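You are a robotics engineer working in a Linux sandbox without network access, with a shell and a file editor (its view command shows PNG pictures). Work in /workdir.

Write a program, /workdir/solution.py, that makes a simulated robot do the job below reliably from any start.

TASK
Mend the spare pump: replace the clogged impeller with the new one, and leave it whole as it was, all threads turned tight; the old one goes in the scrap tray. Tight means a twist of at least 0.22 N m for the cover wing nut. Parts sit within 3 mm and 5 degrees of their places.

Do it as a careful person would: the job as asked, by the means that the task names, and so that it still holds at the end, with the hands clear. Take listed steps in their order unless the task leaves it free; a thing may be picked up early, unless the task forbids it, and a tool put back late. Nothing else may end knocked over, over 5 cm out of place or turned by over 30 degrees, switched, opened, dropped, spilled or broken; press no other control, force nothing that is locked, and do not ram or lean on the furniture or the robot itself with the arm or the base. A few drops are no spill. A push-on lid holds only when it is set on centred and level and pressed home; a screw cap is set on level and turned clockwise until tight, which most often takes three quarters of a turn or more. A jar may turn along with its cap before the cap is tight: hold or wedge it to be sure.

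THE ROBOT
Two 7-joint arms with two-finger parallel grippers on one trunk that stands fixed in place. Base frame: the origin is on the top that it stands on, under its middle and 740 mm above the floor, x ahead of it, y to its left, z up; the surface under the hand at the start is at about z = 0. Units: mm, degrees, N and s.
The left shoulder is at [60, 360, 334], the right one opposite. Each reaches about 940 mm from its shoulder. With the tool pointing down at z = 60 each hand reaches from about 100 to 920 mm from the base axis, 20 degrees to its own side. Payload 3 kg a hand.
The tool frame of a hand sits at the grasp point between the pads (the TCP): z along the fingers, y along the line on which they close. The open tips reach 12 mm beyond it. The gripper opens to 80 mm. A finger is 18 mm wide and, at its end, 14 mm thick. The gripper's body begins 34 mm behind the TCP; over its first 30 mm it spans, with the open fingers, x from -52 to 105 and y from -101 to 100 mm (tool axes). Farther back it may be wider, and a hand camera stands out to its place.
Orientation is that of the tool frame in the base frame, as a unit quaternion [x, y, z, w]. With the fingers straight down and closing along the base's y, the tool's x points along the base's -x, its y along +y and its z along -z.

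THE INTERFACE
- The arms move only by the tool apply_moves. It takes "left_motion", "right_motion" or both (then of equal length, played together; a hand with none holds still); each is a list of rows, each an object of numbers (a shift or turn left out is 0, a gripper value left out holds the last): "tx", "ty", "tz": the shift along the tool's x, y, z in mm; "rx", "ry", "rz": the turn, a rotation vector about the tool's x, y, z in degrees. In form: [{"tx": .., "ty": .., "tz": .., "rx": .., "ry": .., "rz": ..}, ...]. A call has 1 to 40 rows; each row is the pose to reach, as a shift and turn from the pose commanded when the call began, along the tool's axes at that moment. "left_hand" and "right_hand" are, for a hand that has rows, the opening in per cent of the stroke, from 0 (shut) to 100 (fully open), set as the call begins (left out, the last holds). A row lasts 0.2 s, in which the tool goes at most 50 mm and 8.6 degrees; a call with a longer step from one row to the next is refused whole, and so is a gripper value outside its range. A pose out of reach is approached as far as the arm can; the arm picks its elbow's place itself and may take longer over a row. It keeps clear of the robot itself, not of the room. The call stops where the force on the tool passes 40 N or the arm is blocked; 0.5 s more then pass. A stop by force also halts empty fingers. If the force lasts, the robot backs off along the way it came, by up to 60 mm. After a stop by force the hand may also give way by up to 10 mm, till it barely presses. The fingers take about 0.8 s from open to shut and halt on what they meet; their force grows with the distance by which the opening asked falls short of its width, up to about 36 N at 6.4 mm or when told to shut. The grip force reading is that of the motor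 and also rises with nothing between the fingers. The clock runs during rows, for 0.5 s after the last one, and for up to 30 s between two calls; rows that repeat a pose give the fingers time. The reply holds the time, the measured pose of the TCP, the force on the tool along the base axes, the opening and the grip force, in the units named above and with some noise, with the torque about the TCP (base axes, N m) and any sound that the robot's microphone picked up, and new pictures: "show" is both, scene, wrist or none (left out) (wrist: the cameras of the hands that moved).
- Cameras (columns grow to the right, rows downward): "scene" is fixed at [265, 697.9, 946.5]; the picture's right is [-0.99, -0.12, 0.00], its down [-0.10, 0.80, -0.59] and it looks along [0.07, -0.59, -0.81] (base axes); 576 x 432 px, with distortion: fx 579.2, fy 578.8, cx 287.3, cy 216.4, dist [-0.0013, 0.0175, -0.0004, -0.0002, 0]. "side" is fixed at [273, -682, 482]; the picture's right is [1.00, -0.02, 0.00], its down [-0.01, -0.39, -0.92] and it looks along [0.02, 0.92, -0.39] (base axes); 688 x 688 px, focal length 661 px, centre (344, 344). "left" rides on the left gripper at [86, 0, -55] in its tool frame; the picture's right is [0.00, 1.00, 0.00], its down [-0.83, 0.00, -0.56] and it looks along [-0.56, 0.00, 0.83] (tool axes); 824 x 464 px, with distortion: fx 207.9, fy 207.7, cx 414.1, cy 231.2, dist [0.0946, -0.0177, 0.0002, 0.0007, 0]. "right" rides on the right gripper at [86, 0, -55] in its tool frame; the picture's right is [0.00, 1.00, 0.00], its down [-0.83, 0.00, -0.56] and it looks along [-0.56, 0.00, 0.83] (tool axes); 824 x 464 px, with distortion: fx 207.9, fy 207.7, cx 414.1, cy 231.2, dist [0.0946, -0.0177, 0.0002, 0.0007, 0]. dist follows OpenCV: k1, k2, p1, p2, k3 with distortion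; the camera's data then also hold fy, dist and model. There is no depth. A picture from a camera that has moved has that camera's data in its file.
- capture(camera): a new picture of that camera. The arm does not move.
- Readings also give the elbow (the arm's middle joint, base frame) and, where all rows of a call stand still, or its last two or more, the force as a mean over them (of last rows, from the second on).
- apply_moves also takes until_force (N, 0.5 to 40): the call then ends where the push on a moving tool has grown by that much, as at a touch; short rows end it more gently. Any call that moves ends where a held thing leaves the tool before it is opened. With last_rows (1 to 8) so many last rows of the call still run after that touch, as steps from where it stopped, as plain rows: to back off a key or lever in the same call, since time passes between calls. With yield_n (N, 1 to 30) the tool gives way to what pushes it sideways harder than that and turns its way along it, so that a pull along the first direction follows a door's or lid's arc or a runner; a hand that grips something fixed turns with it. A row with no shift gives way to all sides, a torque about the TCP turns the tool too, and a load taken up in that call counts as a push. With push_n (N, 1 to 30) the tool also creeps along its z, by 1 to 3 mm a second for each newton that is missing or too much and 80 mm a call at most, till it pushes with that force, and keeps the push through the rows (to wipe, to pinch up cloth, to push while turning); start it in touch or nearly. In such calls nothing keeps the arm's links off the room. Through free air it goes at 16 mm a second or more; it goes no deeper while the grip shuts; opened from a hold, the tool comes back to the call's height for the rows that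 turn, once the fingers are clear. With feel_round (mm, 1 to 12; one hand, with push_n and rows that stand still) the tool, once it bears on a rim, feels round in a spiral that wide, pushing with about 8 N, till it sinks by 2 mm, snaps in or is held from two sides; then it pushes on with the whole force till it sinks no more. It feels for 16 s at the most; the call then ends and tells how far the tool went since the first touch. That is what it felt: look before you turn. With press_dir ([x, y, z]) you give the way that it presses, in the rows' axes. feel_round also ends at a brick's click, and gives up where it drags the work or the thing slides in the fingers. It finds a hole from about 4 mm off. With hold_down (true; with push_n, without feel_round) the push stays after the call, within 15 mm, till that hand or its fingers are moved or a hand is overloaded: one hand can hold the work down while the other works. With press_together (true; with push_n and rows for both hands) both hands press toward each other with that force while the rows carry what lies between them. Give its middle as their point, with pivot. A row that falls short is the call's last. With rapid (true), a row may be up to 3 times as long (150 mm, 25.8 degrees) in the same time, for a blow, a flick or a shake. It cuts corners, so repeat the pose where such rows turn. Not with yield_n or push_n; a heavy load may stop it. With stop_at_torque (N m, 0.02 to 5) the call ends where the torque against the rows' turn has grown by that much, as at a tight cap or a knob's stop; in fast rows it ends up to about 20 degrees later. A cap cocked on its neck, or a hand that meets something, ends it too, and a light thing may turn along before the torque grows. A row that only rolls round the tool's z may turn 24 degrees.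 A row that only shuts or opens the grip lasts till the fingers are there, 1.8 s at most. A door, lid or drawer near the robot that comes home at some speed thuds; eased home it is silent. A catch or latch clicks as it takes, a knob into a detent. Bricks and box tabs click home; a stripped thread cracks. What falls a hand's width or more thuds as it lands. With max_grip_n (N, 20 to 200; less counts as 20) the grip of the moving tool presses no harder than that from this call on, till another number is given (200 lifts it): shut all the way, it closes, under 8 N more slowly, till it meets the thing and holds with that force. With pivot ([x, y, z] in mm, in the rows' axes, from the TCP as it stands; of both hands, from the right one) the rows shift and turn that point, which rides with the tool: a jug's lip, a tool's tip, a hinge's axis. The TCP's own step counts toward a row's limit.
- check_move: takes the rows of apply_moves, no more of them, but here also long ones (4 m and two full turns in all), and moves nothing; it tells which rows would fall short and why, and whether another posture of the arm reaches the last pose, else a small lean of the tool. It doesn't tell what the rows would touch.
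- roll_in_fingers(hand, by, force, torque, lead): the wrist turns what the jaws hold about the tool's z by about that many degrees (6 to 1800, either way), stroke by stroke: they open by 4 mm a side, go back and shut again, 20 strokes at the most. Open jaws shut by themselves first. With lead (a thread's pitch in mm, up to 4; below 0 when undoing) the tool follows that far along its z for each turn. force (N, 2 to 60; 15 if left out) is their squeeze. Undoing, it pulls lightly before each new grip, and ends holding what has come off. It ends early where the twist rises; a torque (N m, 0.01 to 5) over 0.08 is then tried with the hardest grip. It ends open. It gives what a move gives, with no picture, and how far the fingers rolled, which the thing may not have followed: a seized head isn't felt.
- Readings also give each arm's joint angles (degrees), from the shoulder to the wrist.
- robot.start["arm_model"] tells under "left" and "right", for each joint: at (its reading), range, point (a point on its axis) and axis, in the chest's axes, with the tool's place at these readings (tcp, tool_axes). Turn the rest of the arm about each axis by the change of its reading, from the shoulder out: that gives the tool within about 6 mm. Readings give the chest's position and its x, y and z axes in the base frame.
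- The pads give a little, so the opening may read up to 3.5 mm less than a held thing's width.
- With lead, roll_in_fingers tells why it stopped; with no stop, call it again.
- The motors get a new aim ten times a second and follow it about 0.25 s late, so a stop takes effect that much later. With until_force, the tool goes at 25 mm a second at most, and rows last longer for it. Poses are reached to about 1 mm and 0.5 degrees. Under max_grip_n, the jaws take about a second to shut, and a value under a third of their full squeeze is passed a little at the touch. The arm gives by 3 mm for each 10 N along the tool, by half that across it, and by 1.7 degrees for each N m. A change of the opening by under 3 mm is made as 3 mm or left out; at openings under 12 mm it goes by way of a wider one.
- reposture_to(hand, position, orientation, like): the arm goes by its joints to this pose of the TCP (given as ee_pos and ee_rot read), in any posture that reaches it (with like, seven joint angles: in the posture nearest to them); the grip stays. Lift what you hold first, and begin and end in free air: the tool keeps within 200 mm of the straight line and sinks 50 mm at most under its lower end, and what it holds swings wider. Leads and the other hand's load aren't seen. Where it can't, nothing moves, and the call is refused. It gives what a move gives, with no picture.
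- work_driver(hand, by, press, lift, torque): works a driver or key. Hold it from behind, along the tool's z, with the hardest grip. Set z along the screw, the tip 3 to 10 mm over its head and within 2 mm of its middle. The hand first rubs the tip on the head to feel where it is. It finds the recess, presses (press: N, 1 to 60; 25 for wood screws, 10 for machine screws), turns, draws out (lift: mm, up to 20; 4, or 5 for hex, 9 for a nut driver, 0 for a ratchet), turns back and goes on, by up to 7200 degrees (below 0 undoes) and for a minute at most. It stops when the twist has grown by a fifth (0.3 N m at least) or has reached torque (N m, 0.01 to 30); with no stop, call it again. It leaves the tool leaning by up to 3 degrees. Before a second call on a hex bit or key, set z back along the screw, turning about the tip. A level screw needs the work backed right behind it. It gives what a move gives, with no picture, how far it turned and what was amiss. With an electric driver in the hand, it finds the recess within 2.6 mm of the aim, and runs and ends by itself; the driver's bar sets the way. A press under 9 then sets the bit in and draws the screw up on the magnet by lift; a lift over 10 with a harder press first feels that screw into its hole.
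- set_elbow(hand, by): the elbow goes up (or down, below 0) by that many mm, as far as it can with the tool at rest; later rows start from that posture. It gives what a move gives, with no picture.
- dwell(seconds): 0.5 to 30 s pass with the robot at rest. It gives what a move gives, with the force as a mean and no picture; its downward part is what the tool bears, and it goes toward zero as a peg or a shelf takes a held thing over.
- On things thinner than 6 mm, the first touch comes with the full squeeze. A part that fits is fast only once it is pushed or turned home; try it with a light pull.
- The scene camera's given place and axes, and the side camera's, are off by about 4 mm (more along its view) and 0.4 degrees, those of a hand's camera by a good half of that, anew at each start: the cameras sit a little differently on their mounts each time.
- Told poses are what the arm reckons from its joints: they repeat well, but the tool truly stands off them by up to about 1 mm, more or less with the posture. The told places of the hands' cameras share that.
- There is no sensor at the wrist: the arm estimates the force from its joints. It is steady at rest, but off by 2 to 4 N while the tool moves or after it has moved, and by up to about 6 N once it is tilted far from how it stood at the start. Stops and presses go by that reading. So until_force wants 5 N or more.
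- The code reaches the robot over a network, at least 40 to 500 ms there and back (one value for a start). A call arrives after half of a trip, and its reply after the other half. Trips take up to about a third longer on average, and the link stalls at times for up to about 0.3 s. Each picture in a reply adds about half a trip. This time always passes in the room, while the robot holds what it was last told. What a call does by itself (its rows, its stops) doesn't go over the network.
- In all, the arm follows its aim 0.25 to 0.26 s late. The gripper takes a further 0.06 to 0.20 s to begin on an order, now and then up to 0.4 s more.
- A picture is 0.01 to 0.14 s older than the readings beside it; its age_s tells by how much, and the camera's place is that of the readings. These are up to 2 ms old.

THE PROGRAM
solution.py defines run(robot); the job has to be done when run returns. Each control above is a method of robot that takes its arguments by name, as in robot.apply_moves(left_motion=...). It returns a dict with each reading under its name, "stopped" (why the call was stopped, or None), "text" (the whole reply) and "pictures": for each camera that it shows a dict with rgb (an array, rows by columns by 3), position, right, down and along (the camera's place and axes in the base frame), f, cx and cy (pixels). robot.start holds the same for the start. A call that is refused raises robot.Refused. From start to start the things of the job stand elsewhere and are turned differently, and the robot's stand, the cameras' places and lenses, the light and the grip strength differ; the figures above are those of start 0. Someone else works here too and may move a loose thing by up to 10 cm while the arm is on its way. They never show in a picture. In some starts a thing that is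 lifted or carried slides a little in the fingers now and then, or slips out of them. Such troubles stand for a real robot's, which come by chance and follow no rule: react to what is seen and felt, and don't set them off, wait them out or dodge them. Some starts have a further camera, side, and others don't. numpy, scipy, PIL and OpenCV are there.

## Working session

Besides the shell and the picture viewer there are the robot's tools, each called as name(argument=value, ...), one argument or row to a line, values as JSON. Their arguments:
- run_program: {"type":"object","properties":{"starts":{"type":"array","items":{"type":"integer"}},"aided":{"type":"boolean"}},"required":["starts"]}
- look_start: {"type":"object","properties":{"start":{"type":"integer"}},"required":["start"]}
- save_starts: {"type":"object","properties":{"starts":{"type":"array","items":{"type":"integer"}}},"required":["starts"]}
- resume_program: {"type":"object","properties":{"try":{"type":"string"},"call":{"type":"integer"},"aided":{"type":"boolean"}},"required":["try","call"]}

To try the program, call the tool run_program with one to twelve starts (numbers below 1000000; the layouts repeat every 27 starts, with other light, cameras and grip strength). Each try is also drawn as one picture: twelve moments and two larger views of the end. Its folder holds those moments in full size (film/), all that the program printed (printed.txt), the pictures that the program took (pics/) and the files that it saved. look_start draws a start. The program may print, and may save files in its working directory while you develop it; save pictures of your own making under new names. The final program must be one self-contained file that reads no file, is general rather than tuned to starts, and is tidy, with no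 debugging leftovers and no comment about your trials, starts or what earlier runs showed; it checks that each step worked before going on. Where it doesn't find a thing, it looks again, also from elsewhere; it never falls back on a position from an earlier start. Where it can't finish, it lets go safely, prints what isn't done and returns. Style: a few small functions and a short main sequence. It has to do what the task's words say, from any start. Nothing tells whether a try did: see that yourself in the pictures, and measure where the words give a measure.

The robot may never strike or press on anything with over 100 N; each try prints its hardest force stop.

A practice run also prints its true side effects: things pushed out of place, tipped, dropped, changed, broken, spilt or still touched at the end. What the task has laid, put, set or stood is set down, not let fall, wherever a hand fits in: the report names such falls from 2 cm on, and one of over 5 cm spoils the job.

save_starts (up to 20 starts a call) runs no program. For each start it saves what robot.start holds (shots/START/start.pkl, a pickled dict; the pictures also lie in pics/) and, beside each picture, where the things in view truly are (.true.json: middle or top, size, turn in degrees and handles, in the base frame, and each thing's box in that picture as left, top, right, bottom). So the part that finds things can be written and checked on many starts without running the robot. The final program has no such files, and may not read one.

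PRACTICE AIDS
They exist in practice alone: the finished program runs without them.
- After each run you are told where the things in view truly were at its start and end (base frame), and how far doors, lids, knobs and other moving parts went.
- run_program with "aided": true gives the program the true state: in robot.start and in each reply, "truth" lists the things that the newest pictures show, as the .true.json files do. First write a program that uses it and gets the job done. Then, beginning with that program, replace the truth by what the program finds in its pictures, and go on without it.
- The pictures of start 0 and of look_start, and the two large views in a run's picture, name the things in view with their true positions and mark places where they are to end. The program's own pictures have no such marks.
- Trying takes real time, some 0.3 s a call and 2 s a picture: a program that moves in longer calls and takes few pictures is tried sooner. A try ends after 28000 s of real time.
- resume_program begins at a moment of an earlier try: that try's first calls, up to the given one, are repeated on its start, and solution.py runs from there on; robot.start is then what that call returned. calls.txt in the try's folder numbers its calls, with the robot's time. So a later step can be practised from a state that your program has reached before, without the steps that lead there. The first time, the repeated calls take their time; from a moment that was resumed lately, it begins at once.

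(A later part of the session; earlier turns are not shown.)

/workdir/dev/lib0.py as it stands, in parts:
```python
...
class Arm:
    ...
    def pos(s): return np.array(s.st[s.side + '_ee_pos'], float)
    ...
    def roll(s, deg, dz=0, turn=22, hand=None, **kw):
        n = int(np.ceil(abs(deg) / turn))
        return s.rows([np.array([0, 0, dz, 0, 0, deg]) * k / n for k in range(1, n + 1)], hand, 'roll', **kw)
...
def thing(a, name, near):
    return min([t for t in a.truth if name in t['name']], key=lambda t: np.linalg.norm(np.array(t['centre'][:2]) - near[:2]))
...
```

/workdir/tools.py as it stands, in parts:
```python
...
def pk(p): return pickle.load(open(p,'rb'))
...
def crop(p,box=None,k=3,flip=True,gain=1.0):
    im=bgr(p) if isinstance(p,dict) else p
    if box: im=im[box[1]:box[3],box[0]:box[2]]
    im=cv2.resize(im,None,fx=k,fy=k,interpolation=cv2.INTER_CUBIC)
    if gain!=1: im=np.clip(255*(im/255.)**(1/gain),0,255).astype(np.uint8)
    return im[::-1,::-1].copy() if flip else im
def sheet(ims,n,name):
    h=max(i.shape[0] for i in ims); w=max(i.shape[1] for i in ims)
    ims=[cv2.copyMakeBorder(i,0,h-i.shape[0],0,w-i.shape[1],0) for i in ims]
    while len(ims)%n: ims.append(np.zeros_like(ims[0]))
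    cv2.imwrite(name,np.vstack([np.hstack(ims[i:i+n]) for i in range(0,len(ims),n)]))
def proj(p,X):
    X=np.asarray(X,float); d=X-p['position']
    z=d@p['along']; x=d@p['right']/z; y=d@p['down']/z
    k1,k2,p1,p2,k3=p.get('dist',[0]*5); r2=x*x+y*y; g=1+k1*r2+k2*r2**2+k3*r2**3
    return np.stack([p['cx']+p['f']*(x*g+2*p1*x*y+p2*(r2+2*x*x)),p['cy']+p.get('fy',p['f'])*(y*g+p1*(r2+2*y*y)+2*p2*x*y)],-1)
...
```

View /workdir/v/a.png

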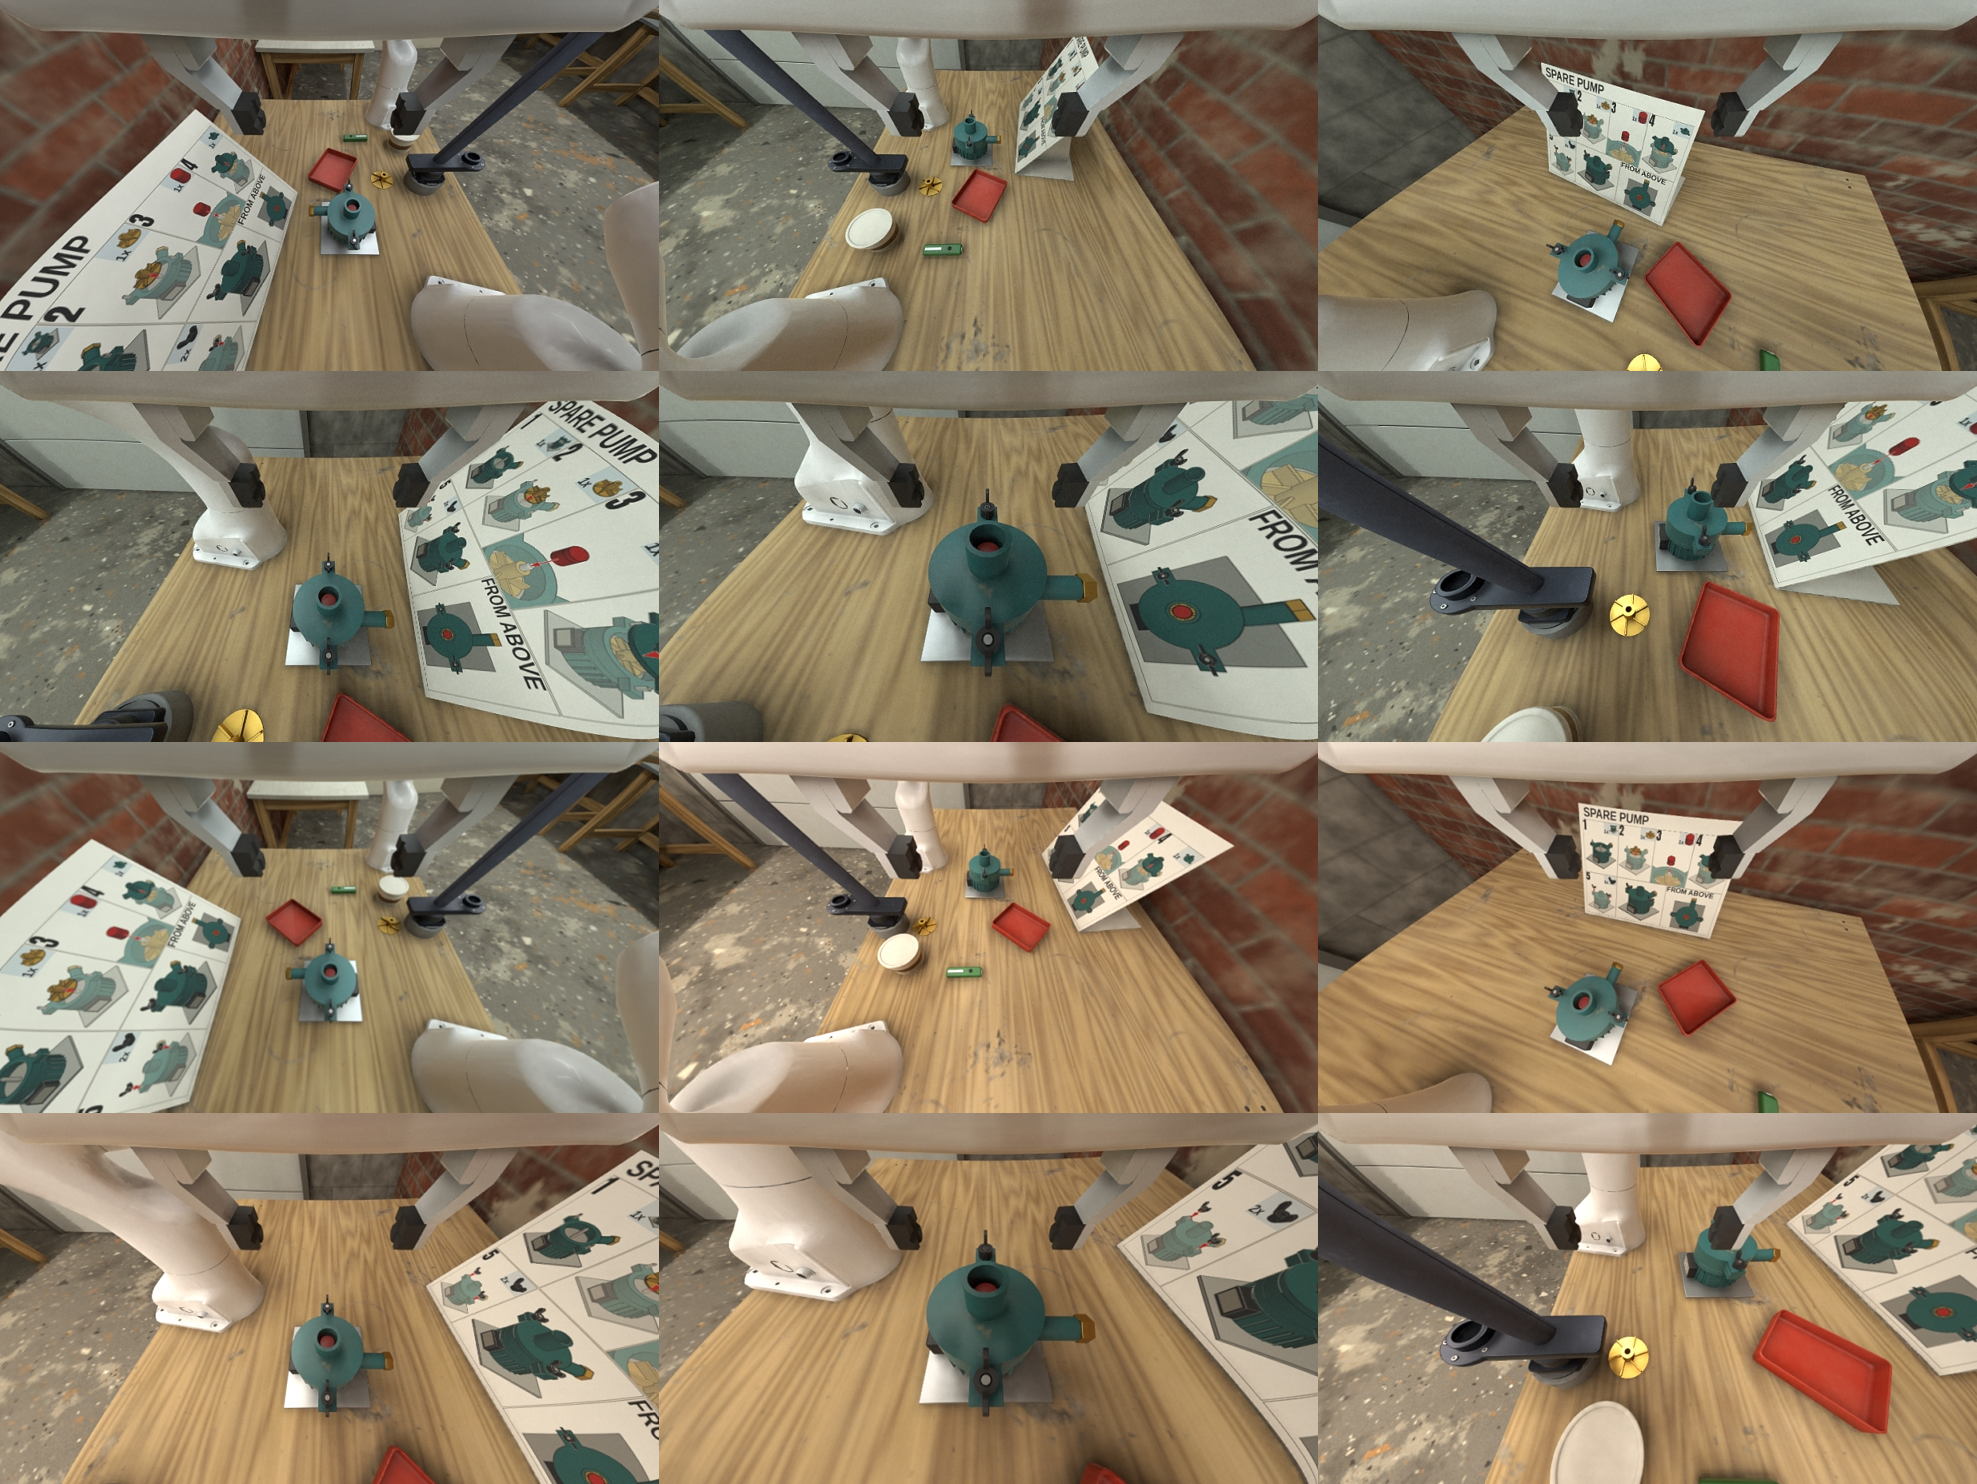

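```bash
cd /workdir && cat > dev/vis.py <<'EOF'
import cv2
import numpy as np
from scipy.optimize import least_squares
from scipy.spatial.transform import Rotation as Rot


def turn(yaw):
    return Rot.from_euler('z', yaw, degrees=True).as_matrix()


class Tube:
    """Upright cylinder, hollow if it has a bore."""

    def __init__(self, radius, z0, z1, bore=0.0, at=(0, 0), sharp=True):
        self.radius, self.z0, self.z1, self.bore, self.sharp = radius, z0, z1, bore, sharp
        self.at = np.array([*at, 0.0])

    def holds(self, points, margin=0.0):
        r = np.hypot(points[..., 0] - self.at[0], points[..., 1] - self.at[1])
        return ((r < self.radius + margin) & (r >= self.bore - margin * (self.bore > 0))
                & (points[..., 2] > self.z0 - margin) & (points[..., 2] < self.z1 + margin))

    def edges(self, eye):
        lines = []
        for r, z in ((self.radius, self.z0), (self.radius, self.z1), (self.bore, self.z1)):
            if r:
                a = np.linspace(0, 2 * np.pi, int(np.clip(3 * r, 20, 90)))
                lines.append(self.at + np.c_[r * np.cos(a), r * np.sin(a), np.full(len(a), z)])
        d = eye - self.at
        spread = np.arccos(min(1, self.radius / np.hypot(d[0], d[1])))
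        for a in np.arctan2(d[1], d[0]) + np.array([-spread, spread]):
            foot = self.at + [self.radius * np.cos(a), self.radius * np.sin(a), self.z0]
            lines.append(line(foot, foot + [0, 0, self.z1 - self.z0]))
        return lines


class Box:
    """Upright box, turned about the origin."""

    def __init__(self, x, y, z, yaw=0, sharp=True):
        self.spans, self.axes, self.sharp = np.array([sorted(x), sorted(y), z], float), turn(yaw), sharp

    def holds(self, points, margin=0.0):
        p = points @ self.axes
        return ((p > self.spans[:, 0] - margin) & (p < self.spans[:, 1] + margin)).all(-1)

    def edges(self, eye):
        corner = lambda k: self.axes @ self.spans[range(3), [k & 1, k >> 1 & 1, k >> 2]]
        return [line(corner(k), corner(k | bit)) for k in range(8) for bit in (1, 2, 4) if not k & bit]


def line(a, b):
    length = np.linalg.norm(b - a)
    return np.linspace(a, b, int(np.clip(length / 2, 1, 25)) + 1)


class Thing:
    def __init__(self, shape, pos, yaw=0.0):
        self.shape, self.pos, self.yaw = shape, np.array(pos, float), yaw

    def holds(self, points, margin=0.0):
        local = (points - self.pos) @ turn(self.yaw)
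        return np.any([s.holds(local, margin) for s in self.shape], 0)

    def edges(self, view, others=()):
        """Middles and directions of the pieces of edge that the view can see, in the thing's frame."""
        eye = (view.eye - self.pos) @ turn(self.yaw)
        points, ways = [], []
        for solid in self.shape:
            for curve in solid.edges(eye) if solid.sharp else ():
                middle, way = (curve[1:] + curve[:-1]) / 2, np.diff(curve, axis=0)
                free = ~np.any([np.zeros(len(middle), bool)] + [s.holds(middle, 0.3) for s in self.shape if s is not solid], 0)
                points.append(middle[free])
                ways.append(way[free] / np.linalg.norm(way[free], axis=1, keepdims=True))
        points, ways = np.vstack(points), np.vstack(ways)
        world = points @ turn(self.yaw).T + self.pos
        rays = world[:, None] + (view.eye - world)[:, None] * (np.linspace(0.06, 0.9, 50) ** 2)[:, None]
        hidden = self.holds(rays, -0.25)
        for other in (view.hand, *others):
            hidden |= other.holds(rays, 1.0)
        keep = ~hidden.any(1) & view.sees(world)
        return points[keep], ways[keep]


def hand_shape(gap):
    """The hand round its TCP, with the camera toward -x."""
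    g = gap / 2
    fingers = [Box((-10, 10), (s * (g + a), s * (g + b)), z) for s in (1, -1)
               for a, b, z in ((0, 15, (-12, 8)), (0, 22, (8, 18)), (4, 29, (18, 34)))]
    return fingers + [Box((-32, 32), (-102, 102), (34, 200))]


class View:
    def __init__(self, picture, tcp, yaw, gap, mount):
        self.picture, self.mount = picture, mount
        self.hand = Thing(hand_shape(gap), tcp, yaw)
        self.told = np.array([picture[k] for k in ('right', 'down', 'along')])
        self.image = cv2.GaussianBlur(np.sqrt(picture['rgb'].astype(np.float32) / 255), (0, 0), 0.6)

    @property
    def eye(self):
        return self.picture['position'] + self.mount[:3] @ self.told

    def local(self, points):
        return (points - self.eye) @ (Rot.from_rotvec(self.mount[3:], degrees=True).as_matrix() @ self.told).T

    def project(self, points):
        p, c = self.local(points), self.picture
        x, y = (p[..., k] / np.maximum(p[..., 2], 1) for k in (0, 1))
        k1, k2, p1, p2, k3 = c['dist']
        r2 = np.minimum(x * x + y * y, 4.5)
        gain = 1 + r2 * (k1 + r2 * (k2 + r2 * k3))
        return np.stack([c['cx'] + c['f'] * (x * gain + 2 * p1 * x * y + p2 * (r2 + 2 * x * x)),
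                         c['cy'] + c['fy'] * (y * gain + 2 * p2 * x * y + p1 * (r2 + 2 * y * y))], -1)

    def sees(self, points):
        uv = self.project(points)
        return ((uv > 4) & (uv < np.array(self.image.shape[1::-1]) - 5)).all(-1) & (self.local(points)[..., 2] > 20)


def sample(image, uv):
    flat = uv.reshape(-1, 2).astype(np.float32)
    padded = np.resize(flat, (-(-len(flat) // 1000), 1000, 2))
    values = cv2.remap(image, padded, None, cv2.INTER_LINEAR)
    return values.reshape(-1, *image.shape[2:])[:len(flat)].reshape(*uv.shape[:-1], *image.shape[2:])


def normals(view, points, ways):
    uv = view.project(points)
    along = view.project(points + 0.5 * ways) - uv
    along /= np.linalg.norm(along, axis=-1, keepdims=True) + 1e-9
    return uv, along[..., ::-1] * [1, -1]


def match(view, points, ways, reach):
    """For each piece of edge: where the picture has an edge near it, across which way, and how clear."""
    uv, normal = normals(view, points, ways)
    steps = np.arange(-2 * reach - 1.5, 2 * reach + 1.6, 0.5)
    strip = uv[:, None] + steps[:, None] * normal[:, None]
    side = normal[:, None, ::-1] * [1, -1]
    profile = sum(sample(view.image, strip + k * side) for k in (-1, 0, 1)) / 3
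    slope = np.linalg.norm(profile[:, 2:] - profile[:, :-2], axis=-1)
    left, mid, right = slope[:, :-2], slope[:, 1:-1], slope[:, 2:]
    merit = np.sqrt(mid) * ((mid >= left) & (mid > right)) * np.exp(-0.5 * (steps[2:-2] / reach) ** 2)
    pick = np.arange(len(uv)), merit.argmax(1)
    bend = np.minimum(left[pick] - 2 * mid[pick] + right[pick], -1e-6)
    offset = steps[2:-2][pick[1]] + 0.25 * np.clip((left[pick] - right[pick]) / bend, -1, 1)
    clear = np.clip((mid[pick] - 0.006) / 0.02, 0, 1) * (merit[pick] > 0)
    return uv + offset[:, None] * normal, normal, clear


def fit(thing, views, others=(), reaches=(3, 2, 1.2, 1), slack=(20, 20, 0.01, 20), mount=False):
    """Moves the thing till its edges lie on those in the views; returns the share of them that do."""
    start = np.r_[thing.pos, thing.yaw, views[0].mount if mount else []]
    prior = np.r_[start[:4], np.zeros(6 * mount)]
    sigma = np.r_[slack, [2.5] * 3 * mount, [0.25] * 3 * mount]

    def place(x):
        thing.pos, thing.yaw = x[:3].copy(), x[3]
        if mount:
            views[0].mount[:] = x[4:]
        return turn(thing.yaw).T

    def misses(x):
        axes = place(x)
        return np.concatenate([((v.project(p @ axes + thing.pos) - uv) * n).sum(1) for v, p, uv, n, _ in found])

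    x = start
    for reach in reaches:
        axes, found = place(x), []
        for view in views:
            points, ways = thing.edges(view, others)
            if len(points):
                found.append((view, points, *match(view, points @ axes + thing.pos, ways @ axes, reach)))
        if not found:
            return 0.0
        clear = np.concatenate([f[4] for f in found])
        for scale in (1.0, 0.5, 0.5):
            weight = np.sqrt(clear / (1 + (misses(x) / (scale * reach)) ** 2))
            residual = lambda y: np.r_[weight * misses(y), (y - prior) / sigma]
            r = residual(x)
            jacobian = np.array([(residual(x + 0.01 * e) - r) / 0.01 for e in np.eye(len(x))]).T
            x = x - np.linalg.lstsq(jacobian, r, rcond=None)[0]
    thing.debug = found, misses(x)
    return float(np.mean(clear * (np.abs(misses(x)) < 1.0)))
EOF
cat > dev/shapes.py <<'EOF'
LUGS = [Box((-11, 11), (s * 50, s * 82), (76, 86)) for s in (1, -1)]
BODY = LUGS + [Tube(56, 58, 86, 43.5), Tube(52, 4, 66, sharp=False), Box((-70, 70), (-70, 70), (0, 4)),
        Box((50, 105), (-15, 15), (57, 87), sharp=False), Box((-70, -45), (-22, 22), (15, 50), sharp=False),
        Tube(4, 86, 105.5, at=(0, 68)), Tube(4, 86, 105.5, at=(0, -68)), Tube(4.7, 66, 105)]
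def cover(z=0): return [Tube(56, z + 6, z + 14), Tube(19, z + 14, z + 51, 14.5)] + [Box((-11, 11), (s * 50, s * 82), (z + 6, z + 14)) for s in (1, -1)]
NUT = [Tube(8.25, 0, 11, 4)] + [Box((s * 6, s * 19.5), (-2, 2), (5, 22)) for s in (1, -1)]
CAP = [Tube(10.5, 0, 16)]
IMPELLER = [Tube(36, 0, 3), Tube(10.5, 3, 30, 5)] + [Box((10, 35), (-1, 1), (3, 14), yaw=a) for a in range(0, 360, 60)]
EOF
cat > vt.py <<'EOF'
from tools import *
exec(open('/workdir/dev/vis.py').read()); exec(open('/workdir/dev/shapes.py').read())
np.set_printoptions(suppress=True, precision=2, linewidth=200)
def hyaw(q):
    x = Rot.from_quat(q).apply([-1, 0, 0]); return np.degrees(np.arctan2(x[1], x[0]))
def view(f, mount, gap=80):
    p = pk(f); return View(p, p['ee_pos'], hyaw(p['ee_rot']), p.get('gap', gap), mount)
def tr(v, name): return [t for t in v.picture['truth'] if t['name'] == name]
def overlay(v, things, k=4, box=None, pad=15, gain=1.4, size=None):
    pts = []
    for t in things:
        p, w = t.edges(v, [o for o in things if o is not t]); pts.append(v.project(p @ turn(t.yaw).T + t.pos))
    pts = np.vstack(pts)
    if box is None: box = np.r_[np.maximum(pts.min(0) - pad, 0), np.minimum(pts.max(0) + pad, [824, 464])].astype(int)
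    if size: k = size / max(box[2] - box[0], box[3] - box[1])
    im = crop(v.picture, tuple(box), k, False, gain)
    for u in (pts - box[:2] + 0.5) * k - 0.5: cv2.circle(im, tuple(np.round(u * 16).astype(int)), 20, (255, 0, 255), -1, cv2.LINE_AA, 4)
    return im[::-1, ::-1].copy()
EOF
cat > t1.py <<'EOF'
from vt import *
for s in (7,12,13,14,16,18,20,21,22,24,25,32):
    m=np.zeros(6); V=[view(f'runs/017_start{s}/{n}.pkl',m) for n in ('c0','c1','c3','s3')]
    c=tr(V[0],'pump cover')[0]['centre']
    P=Thing([b for b in BODY[:7]]+cover(80),[c[0],c[1],0]); 
    nuts=[Thing(NUT,[c[0],c[1]+k*68,94],90) for k in (1,-1)]
    q=fit(P,V,nuts,reaches=(5,3,2,1.2,1),mount=True)
    print(s,round(q,2),P.pos-[c[0],c[1],0],round(P.yaw,2),m)
    if s==13: sheet([overlay(v,[P]+nuts,size=900) for v in V],2,'v/a.png')
EOF
time python3 t1.py
```

```text
7 0.66 [ 0.19 -0.35 -0.  ] -0.19 [ 1.98  1.77 -2.41  0.47 -0.27 -0.13]
12 0.65 [-0.4  -0.87  0.  ] -0.16 [-1.66 -3.54 -0.67  0.45  0.06 -0.01]
13 0.63 [0.34 0.24 0.  ] -0.16 [-0.94 -5.61 -0.    0.74  0.13  0.07]
14 0.62 [ 0.29  0.34 -0.  ] -0.43 [-0.4   1.13  0.18  0.11 -0.14 -0.09]
16 0.67 [0.64 0.31 0.  ] -0.01 [-0.18 -2.3  -1.12  0.55  0.02 -0.  ]
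18 0.61 [-0.31 -0.66 -0.  ] -0.21 [ 2.   -1.86 -2.44  0.43  0.08  0.09]
20 0.69 [-0.41 -0.96  0.  ] 0.23 [ 0.08 -2.75  3.54  0.52  0.05  0.04]
21 0.7 [-0.78 -0.1   0.  ] 0.21 [ 3.96 -0.26 -0.11  0.43  0.07  0.11]
22 0.69 [ 0.13 -0.71  0.  ] 0.1 [ 0.65 -1.91 -0.82  0.42 -0.19 -0.11]
24 0.66 [-0.75 -0.52  0.  ] 0.09 [-0.1  -3.89 -1.45  0.63  0.06  0.04]
25 0.7 [-1.31 -0.84  0.  ] -0.1 [-0.9  -0.25  0.8   0.28  0.09  0.04]
32 0.65 [-0.1   0.48  0.  ] 0.0 [-0.22 -0.06  8.23  0.02  0.07  0.04]
real	0m8.262s
user	0m14.776s
sys	0m0.104s
```

View /workdir/v/a.png

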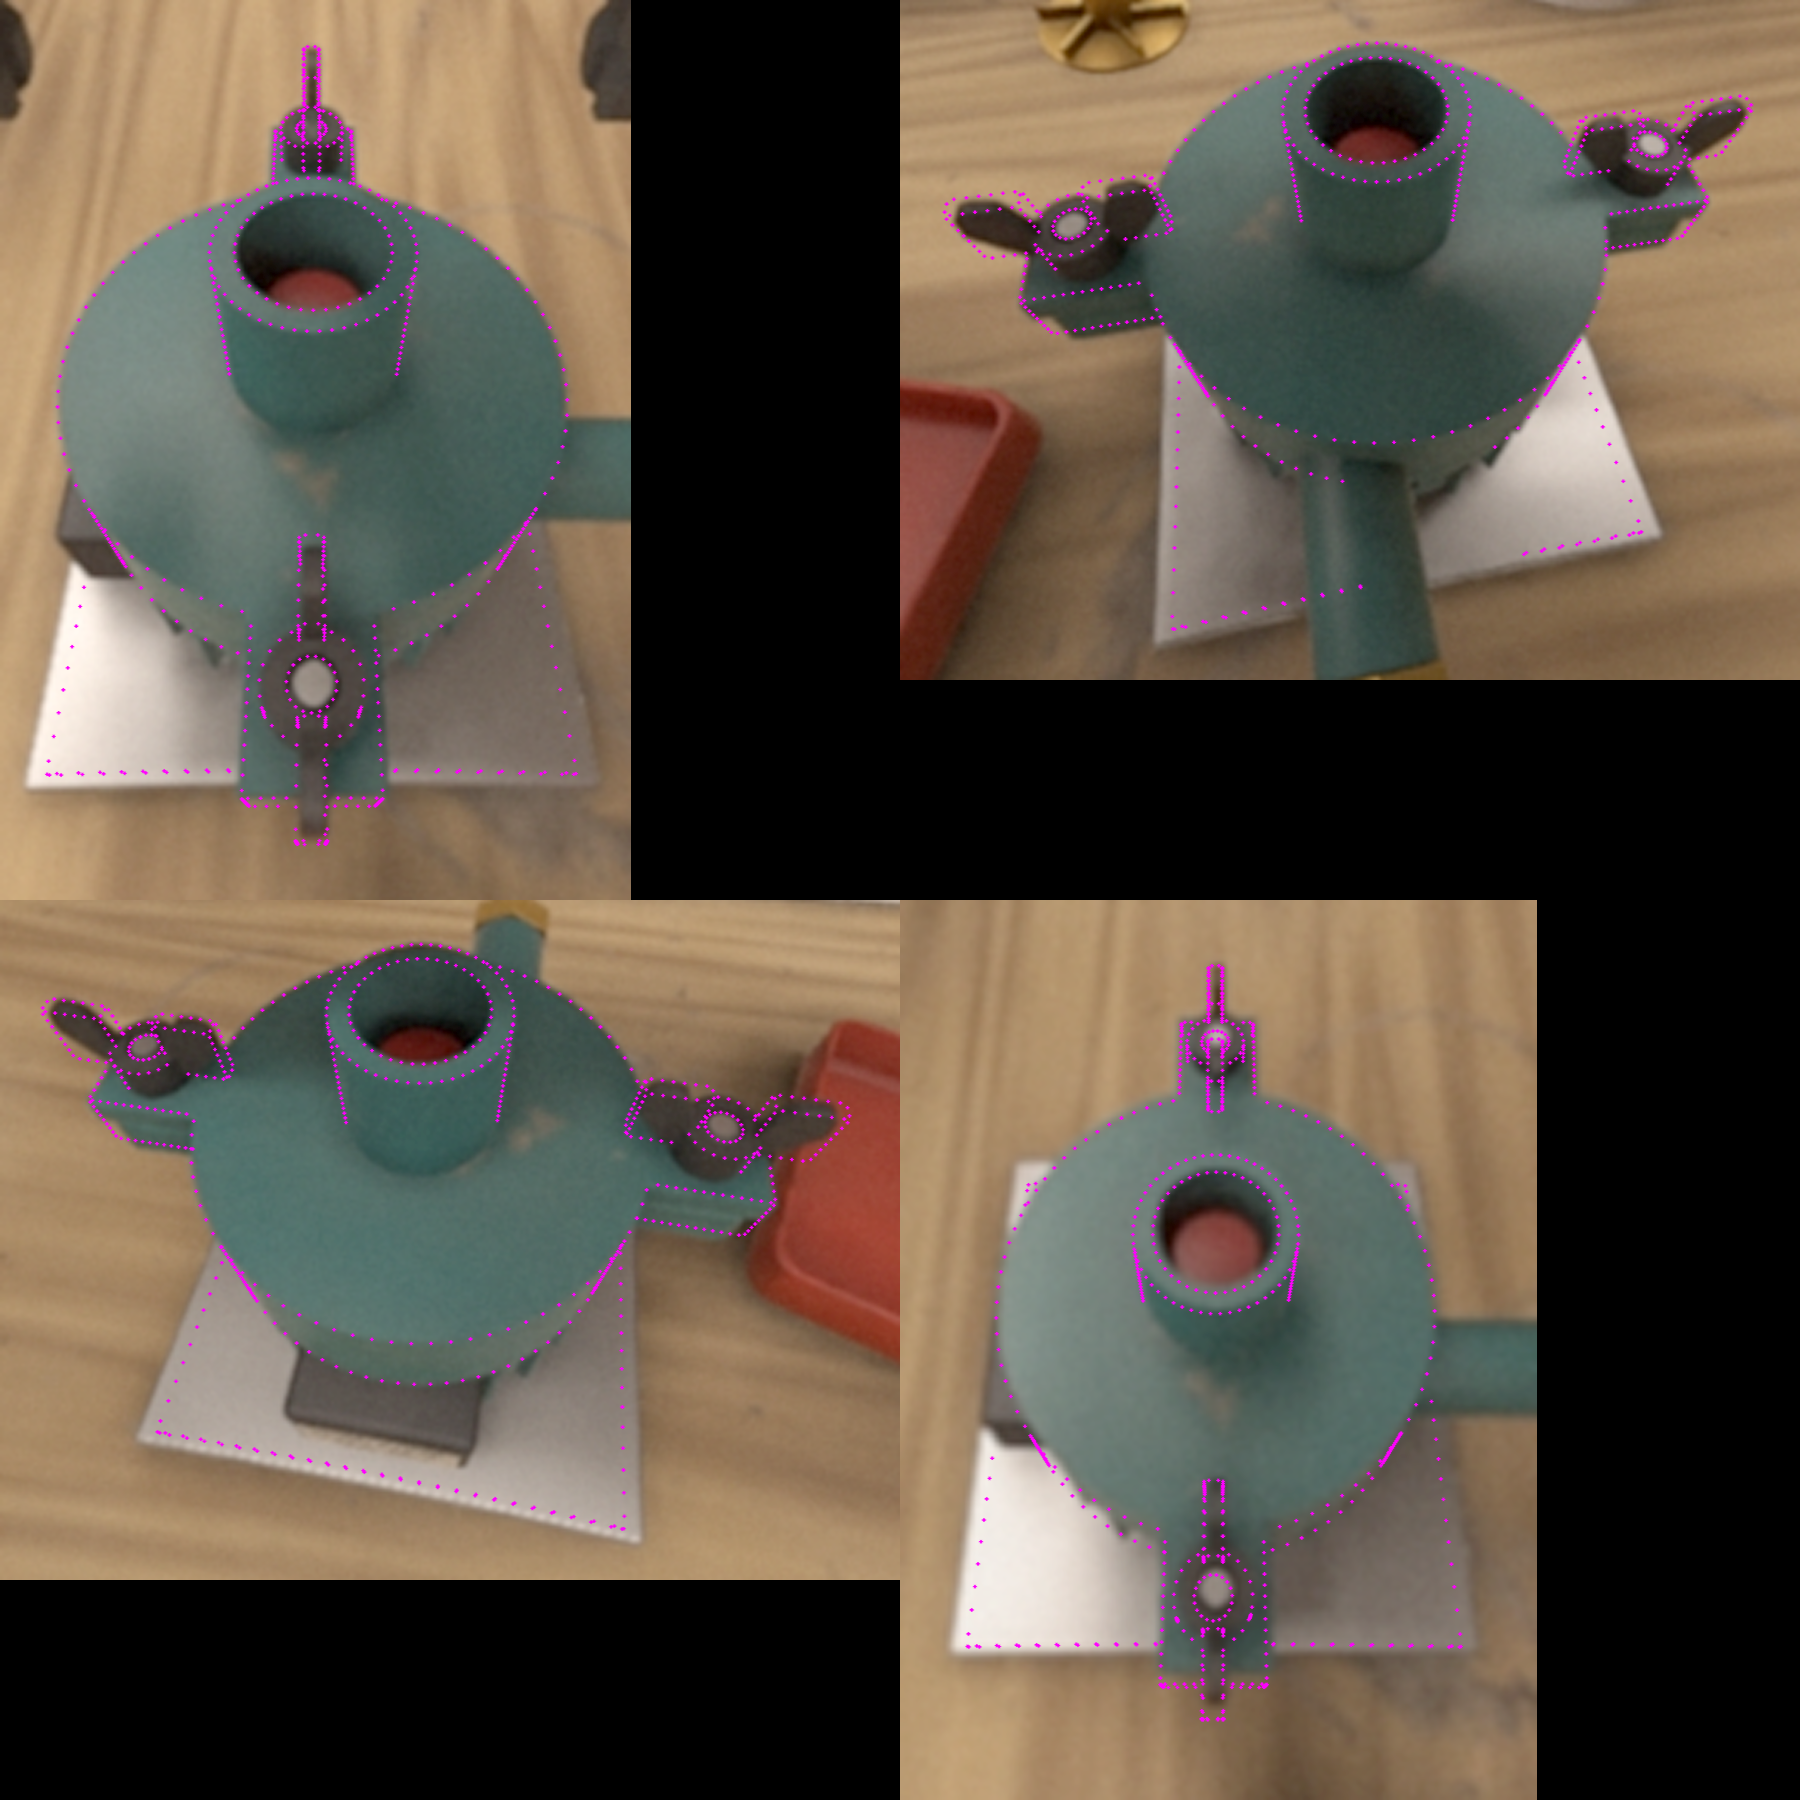

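```bash
cd /workdir && cat > t2.py <<'EOF'
from vt import *
ims=[]
for s in (22,24,20):
    m=np.zeros(6); V=[view(f'runs/017_start{s}/{n}.pkl',m) for n in ('c0','c1','c3')]
    c=tr(V[0],'pump cover')[0]['centre']
    P=Thing([b for b in BODY[:4]]+cover(80),[c[0],c[1],0]); 
    nuts=[Thing(NUT,[c[0],c[1]+k*68,94],90) for k in (1,-1)]
    q=fit(P,V,nuts,reaches=(5,3,2,1.2,1),mount=True)
    for v,k in ((V[1],-1),(V[2],-1)):
        u=np.arange(-25,25,0.08); w=np.arange(28,-6,-0.08); U,W=np.meshgrid(u,w)
        X=P.pos+np.stack([0*U,k*68+U,94+W],-1)
        im=sample(cv2.cvtColor(v.picture['rgb'],cv2.COLOR_RGB2BGR),v.project(X)); im=np.clip(255*(im/255.)**0.6,0,255).astype(np.uint8)
        o=im.copy()
        for g in range(-25,26,5): cv2.line(o,(int((g+25)/.08),0),(int((g+25)/.08),999),(0,255,255) if g==0 else (255,255,255),1)
        for g in range(-5,28,5): cv2.line(o,(0,int((28-g)/.08)),(999,int((28-g)/.08)),(0,255,255) if g==0 else (255,255,255),1)
        ims.append(cv2.addWeighted(im,.7,o,.3,0))
sheet(ims,3,'v/a.png')
EOF
python3 t2.py
```

```text
(no output)
```

View /workdir/v/a.png

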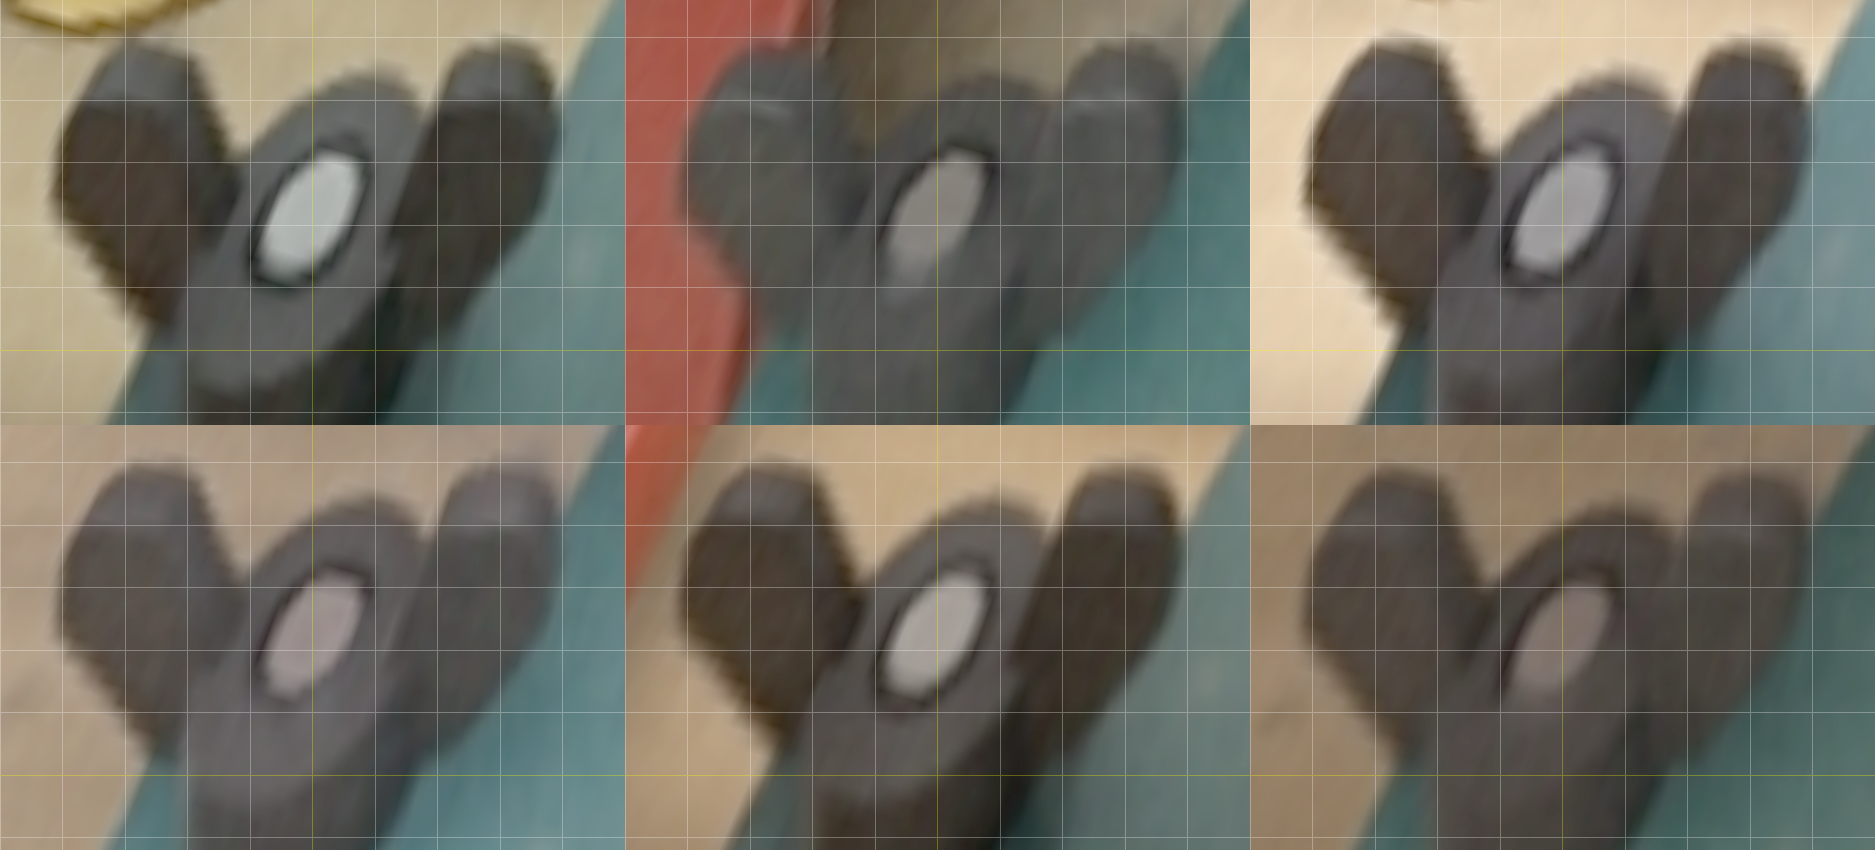

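```bash
cd /workdir && python3 - <<'EOF'
s=open('dev/vis.py').read()
a=s.index('class Box:'); b=s.index('def line(')
s=s[:a]+'''class Plate:
    """Convex outline (x, z; anticlockwise), thickened along y and turned about the origin."""

    def __init__(self, outline, y, yaw=0, sharp=True):
        self.outline, self.y, self.axes, self.sharp = np.array(outline, float), sorted(y), turn(yaw), sharp
        sides = np.roll(self.outline, -1, 0) - self.outline
        self.out = sides[:, ::-1] * [1, -1] / np.linalg.norm(sides, axis=1, keepdims=True)

    def holds(self, points, margin=0.0):
        p = points @ self.axes
        inside = (p[..., 1] > self.y[0] - margin) & (p[..., 1] < self.y[1] + margin)
        inside[inside] = (p[inside][:, ::2] @ self.out.T < (self.outline * self.out).sum(1) + margin).all(1)
        return inside

    def edges(self, eye):
        front, back = (np.insert(self.outline, 1, y, axis=1) @ self.axes.T for y in self.y)
        pairs = [*zip(front, back), *zip(front, np.roll(front, 1, 0)), *zip(back, np.roll(back, 1, 0))]
        return [line(a, b) for a, b in pairs]


def box(x, y, z, yaw=0, sharp=True):
    return Plate([(x[0], z[0]), (x[1], z[0]), (x[1], z[1]), (x[0], z[1])], y, yaw, sharp)


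'''+s[b:]
s=s.replace('Box(','box(').replace("np.sqrt(picture['rgb'].astype(np.float32) / 255)","picture['rgb'].astype(np.float32) / 255")
s=s.replace("clear = np.clip((mid[pick] - 0.006) / 0.02, 0, 1)","clear = np.clip((mid[pick] / np.sqrt(profile.mean((1, 2))) - 0.012) / 0.04, 0, 1)")
open('dev/vis.py','w').write(s)
EOF
cat > dev/shapes.py <<'EOF'
D = dict(R=56, top=94, neck=19, bore=14.5, ntop=131, lw=11.5, le=82, lb=76, px=75, py=75, pt=5, hb=58, rim=86, inner=43.5, stud=3.9, st=105.5, sy=68, sh=4.7, sht=105,
         nr=8.25, nh=11, nb=4, wt=1.65, w1=19.5, w2=12.5, w3=18, w4=16.5, w5=22.3, w6=11.5, w0=2,
         cr=10.5, ch=16, ir=36, it=3, ih=10.5, ib=5, itop=30, bt=1, bh=14, be=35, bph=0)
def body(D=D):
    return [box((-D['lw'], D['lw']), (s * 50, s * D['le']), (D['lb'], D['rim'])) for s in (1, -1)] + [
        Tube(D['R'], D['hb'], D['rim'], D['inner']), Tube(50, 4, 66, sharp=False), box((-D['px'], D['px']), (-D['py'], D['py']), (0, D['pt'])),
        box((50, 105), (-15, 15), (57, 87), sharp=False), box((-72, -45), (-24, 24), (15, 50), sharp=False),
        Tube(D['stud'], D['rim'], D['st'], at=(0, D['sy'])), Tube(D['stud'], D['rim'], D['st'], at=(0, -D['sy'])), Tube(D['sh'], 66, D['sht'])]
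def cover(z=0, D=D):
    z -= 80
    return [Tube(D['R'], z + D['rim'], z + D['top']), Tube(D['neck'], z + D['top'], z + D['ntop'], D['bore'])] + [box((-D['lw'], D['lw']), (s * 50, s * D['le']), (z + D['rim'], z + D['top'])) for s in (1, -1)]
def nut(D=D):
    return [Tube(D['nr'], 0, D['nh'], D['nb'])] + [Plate([(6.5, D['w0']), (8, D['w0']), (D['w1'], D['w2']), (D['w1'], D['w3']), (D['w4'], D['w5']), (D['w6'], D['w5']), (6.5, 11)], (-D['wt'], D['wt']), a) for a in (0, 180)]
def cap(D=D): return [Tube(D['cr'], 0, D['ch'])]
def impeller(D=D):
    return [Tube(D['ir'], 0, D['it']), Tube(D['ih'], D['it'], D['itop'], D['ib'])] + [box((10, D['be']), (-D['bt'], D['bt']), (D['it'], D['bh']), a) for a in range(0, 360, 60)]
EOF
cat >> vt.py <<'EOF'
def curves(shape, eye):
    P=[];W=[]
    for s in shape:
        for c in (s.edges(eye) if s.sharp else ()):
            P.append((c[1:]+c[:-1])/2); w=np.diff(c,axis=0); W.append(w/np.linalg.norm(w,axis=1,keepdims=True))
    return np.vstack(P),np.vstack(W)
def dimfit(cases, keys, rounds=4, sig=3):
    """cases: (maker, thing, views, others, slack, mount)"""
    for it in range(rounds):
        H=np.eye(len(keys))/sig**2; g=np.zeros(len(keys)); qs=[]
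        for maker,t,V,others,slack,mount in cases:
            t.shape=maker(D)
            qs.append(fit(t,V,others,reaches=(2,1.2,1),slack=slack,mount=mount)); found,r=t.debug
            w=np.sqrt(np.concatenate([f[4] for f in found])/(1+(r/0.5)**2)); A=turn(t.yaw).T
            def res(pts): return np.concatenate([((v.project(p@turn(t.yaw).T+t.pos)-uv)*n).sum(1) for (v,_,uv,n,_),p in zip(found,pts)])
            base=[f[1] for f in found]; J=[]
            for k in keys:
                sh=maker(dict(D,**{k:D[k]+1e-3})); pts=[]
                for f in found:
                    eye=(f[0].eye-t.pos)@turn(t.yaw); P0,_=curves(t.shape,eye); P1,_=curves(sh,eye)
                    if len(P0)!=len(P1): P1=2*P0-curves(maker(dict(D,**{k:D[k]-1e-3})),eye)[0] if len(curves(maker(dict(D,**{k:D[k]-1e-3})),eye)[0])==len(P0) else P0
                    idx=np.linalg.norm(f[1][:,None]-P0[None],axis=2).argmin(1); pts.append(f[1]+(P1-P0)[idx])
                J.append((res(pts)-r)/1e-3)
            N=[]; pri=list(slack)
            for k in range(3): t.pos[k]+=1e-3; N.append((res(base)-r)/1e-3); t.pos[k]-=1e-3
            t.yaw+=1e-3; N.append((res(base)-r)/1e-3); t.yaw-=1e-3
            if mount:
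                pri+=[2.5]*3+[.25]*3
                for k in range(6): V[0].mount[k]+=1e-3; N.append((res(base)-r)/1e-3); V[0].mount[k]-=1e-3
            J=np.array(J).T*w[:,None]; N=np.array(N).T*w[:,None]
            K=np.linalg.inv(N.T@N+np.diag(1/np.array(pri)**2))
            H+=J.T@J-J.T@N@K@N.T@J; g+=J.T@(w*r)
        d=-np.linalg.solve(H,g)
        for k,e in zip(keys,d): D[k]+=float(e)
        print(it,round(np.mean(qs),3),{k:round(D[k],2) for k in keys})
EOF
cat > t3.py <<'EOF'
from vt import *
cases=[]; C=[]
closed=lambda D: body(D)[:7]+cover(80,D)
for s in (7,12,13,14,16,18,20,21,22,24,25,32):
    m=np.zeros(6); V=[view(f'runs/017_start{s}/{n}.pkl',m) for n in ('c0','c1','c3','s3')]
    c=tr(V[0],'pump cover')[0]['centre']; C.append([c[0],c[1],0])
    P=Thing(closed(D),[c[0],c[1],0]); nuts=[Thing(nut(),[c[0],c[1]+k*68,94],90) for k in (1,-1)]
    fit(P,V,nuts,reaches=(5,3,2),mount=True)
    cases.append((closed,P,V,nuts,(20,20,.01,20),True))
dimfit(cases,['R','neck','bore','ntop','lw','le','lb','px','py','pt','hb'],6)
for (_,P,V,*_),c in zip(cases,C): print(P.pos-c,round(P.yaw,2),V[0].mount)
sheet([overlay(v,[cases[8][1]]+cases[8][3],size=800) for v in cases[8][2]],2,'v/a.png')
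EOF
time python3 t3.py
```

```text
0 0.809 {'R': 55.79, 'neck': 18.91, 'bore': 14.26, 'ntop': 130.97, 'lw': 11.67, 'le': 81.56, 'lb': 75.75, 'px': 74.31, 'py': 74.22, 'pt': 6.14, 'hb': 56.5}
1 0.837 {'R': 55.72, 'neck': 18.88, 'bore': 14.2, 'ntop': 130.99, 'lw': 11.78, 'le': 81.41, 'lb': 74.85, 'px': 74.0, 'py': 73.96, 'pt': 6.57, 'hb': 55.45}
2 0.847 {'R': 55.7, 'neck': 18.87, 'bore': 14.18, 'ntop': 131.0, 'lw': 11.83, 'le': 81.36, 'lb': 73.76, 'px': 73.83, 'py': 73.86, 'pt': 6.77, 'hb': 55.01}
3 0.862 {'R': 55.71, 'neck': 18.87, 'bore': 14.18, 'ntop': 131.02, 'lw': 11.86, 'le': 81.35, 'lb': 73.23, 'px': 73.76, 'py': 73.83, 'pt': 6.86, 'hb': 54.9}
4 0.863 {'R': 55.71, 'neck': 18.87, 'bore': 14.17, 'ntop': 131.03, 'lw': 11.87, 'le': 81.35, 'lb': 73.08, 'px': 73.7, 'py': 73.81, 'pt': 6.91, 'hb': 54.9}
5 0.863 {'R': 55.71, 'neck': 18.87, 'bore': 14.17, 'ntop': 131.03, 'lw': 11.87, 'le': 81.34, 'lb': 73.06, 'px': 73.67, 'py': 73.8, 'pt': 6.94, 'hb': 54.93}
[ 0.31 -0.43 -0.  ] -0.04 [ 1.93  2.58 -1.57  0.17 -0.26 -0.12]
[-0.32 -0.99  0.  ] -0.2 [-1.81 -2.2   0.09 -0.08  0.01 -0.03]
[0.39 0.19 0.  ] -0.01 [-0.98 -3.58  0.82 -0.04  0.12  0.05]
[0.25 0.35 0.  ] -0.14 [-0.23  1.29  1.44  0.03 -0.09 -0.05]
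[0.64 0.26 0.  ] 0.33 [-0.23 -1.06 -0.35  0.08 -0.01 -0.02]
[-0.28 -0.73 -0.  ] -0.08 [ 1.91 -1.32 -1.53  0.19  0.06  0.07]
[-0.33 -1.05  0.  ] -0.12 [ 0.04 -2.43  4.36  0.38  0.04  0.04]
[-0.74 -0.17  0.  ] 0.11 [3.89 0.07 0.76 0.3  0.05 0.1 ]
[ 0.2 -0.8  0. ] 0.02 [ 0.53 -0.76 -0.06 -0.02 -0.21 -0.14]
[-0.73 -0.61  0.  ] 0.02 [-0.16 -2.   -0.82 -0.11  0.04  0.02]
[-1.27 -0.83  0.  ] -0.2 [-0.89  0.2   1.74  0.11  0.08  0.05]
[-0.14  0.47  0.  ] 0.17 [-0.21  0.08  9.27 -0.05  0.05  0.02]
real	1m32.980s
user	1m49.680s
sys	0m8.190s
```

```bash
cd /workdir && sed -i 's/^D = dict(R=56.*/D = dict(R=55.75, top=94, neck=18.9, bore=14.2, ntop=131, lw=11.9, le=81.4, lb=73, px=73.8, py=73.8, pt=7, hb=55, rim=86, inner=43.5, stud=3.9, st=105.5, sy=68, sh=4.7, sht=105,/' dev/shapes.py && sed -i 's/\[2.5\] \* 3 \* mount/[2.5, 2.5, 5] * mount/' dev/vis.py && cat > t4.py <<'EOF'
from vt import *
closed=lambda D: body(D)[:7]+cover(80,D)
m=np.zeros(6); V=[view(f'runs/003_start0/p{n}.pkl',m) for n in range(5)]
P=Thing(closed(D),[245,150,0]); nuts=[Thing(nut(),[245,150+k*68,94],90) for k in (1,-1)]
print(fit(P,V,nuts,reaches=(5,3,2,1.2,1),mount=True),P.pos,P.yaw,m,[v.picture['ee_pos'] for v in V])
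S=(20,20,.01,20)
# open pump
V=[view(f'runs/010_start0/a{n}.pkl',m) for n in (7,8)]
B=Thing(body(),P.pos); print(fit(B,V),B.pos)
V2=[view('runs/011_start0/a4.pkl',m,34),view('runs/012_start0/a0.pkl',m,40)]
I=Thing(impeller(),[245,150,66],-67); 
for y in range(0,60,10):
    I2=Thing(impeller(),P.pos+[0,0,66],y); print(y,round(fit(I2,V2[:1],[B]),2),I2.pos,I2.yaw)
EOF
python3 t4.py
```

```text
0.8493329882621765 [245.08 149.18  -0.  ] 0.026272846748102152 [ 0.55  1.26 -2.1   0.14 -0.27 -0.22] [[244.9, 149.1, 200.5], [244.3, 149.9, 199.5], [245.0, 81.7, 149.5], [245.2, 83.1, 150.3], [330.3, 149.5, 160.8]]
0.5940072536468506 [244.8  149.53  -0.  ]
0 0.72 [245.21 149.4   66.  ] 4.498439730194633
10 0.75 [245.34 149.39  66.  ] 7.463273003875266
20 0.6 [245.28 149.61  66.  ] 14.750082153385517
30 0.5 [245.33 149.58  66.  ] 31.130668346693966
40 0.52 [245.33 149.56  66.  ] 40.54103673648626
50 0.57 [245.32 149.55  66.  ] 52.079186854494615
```

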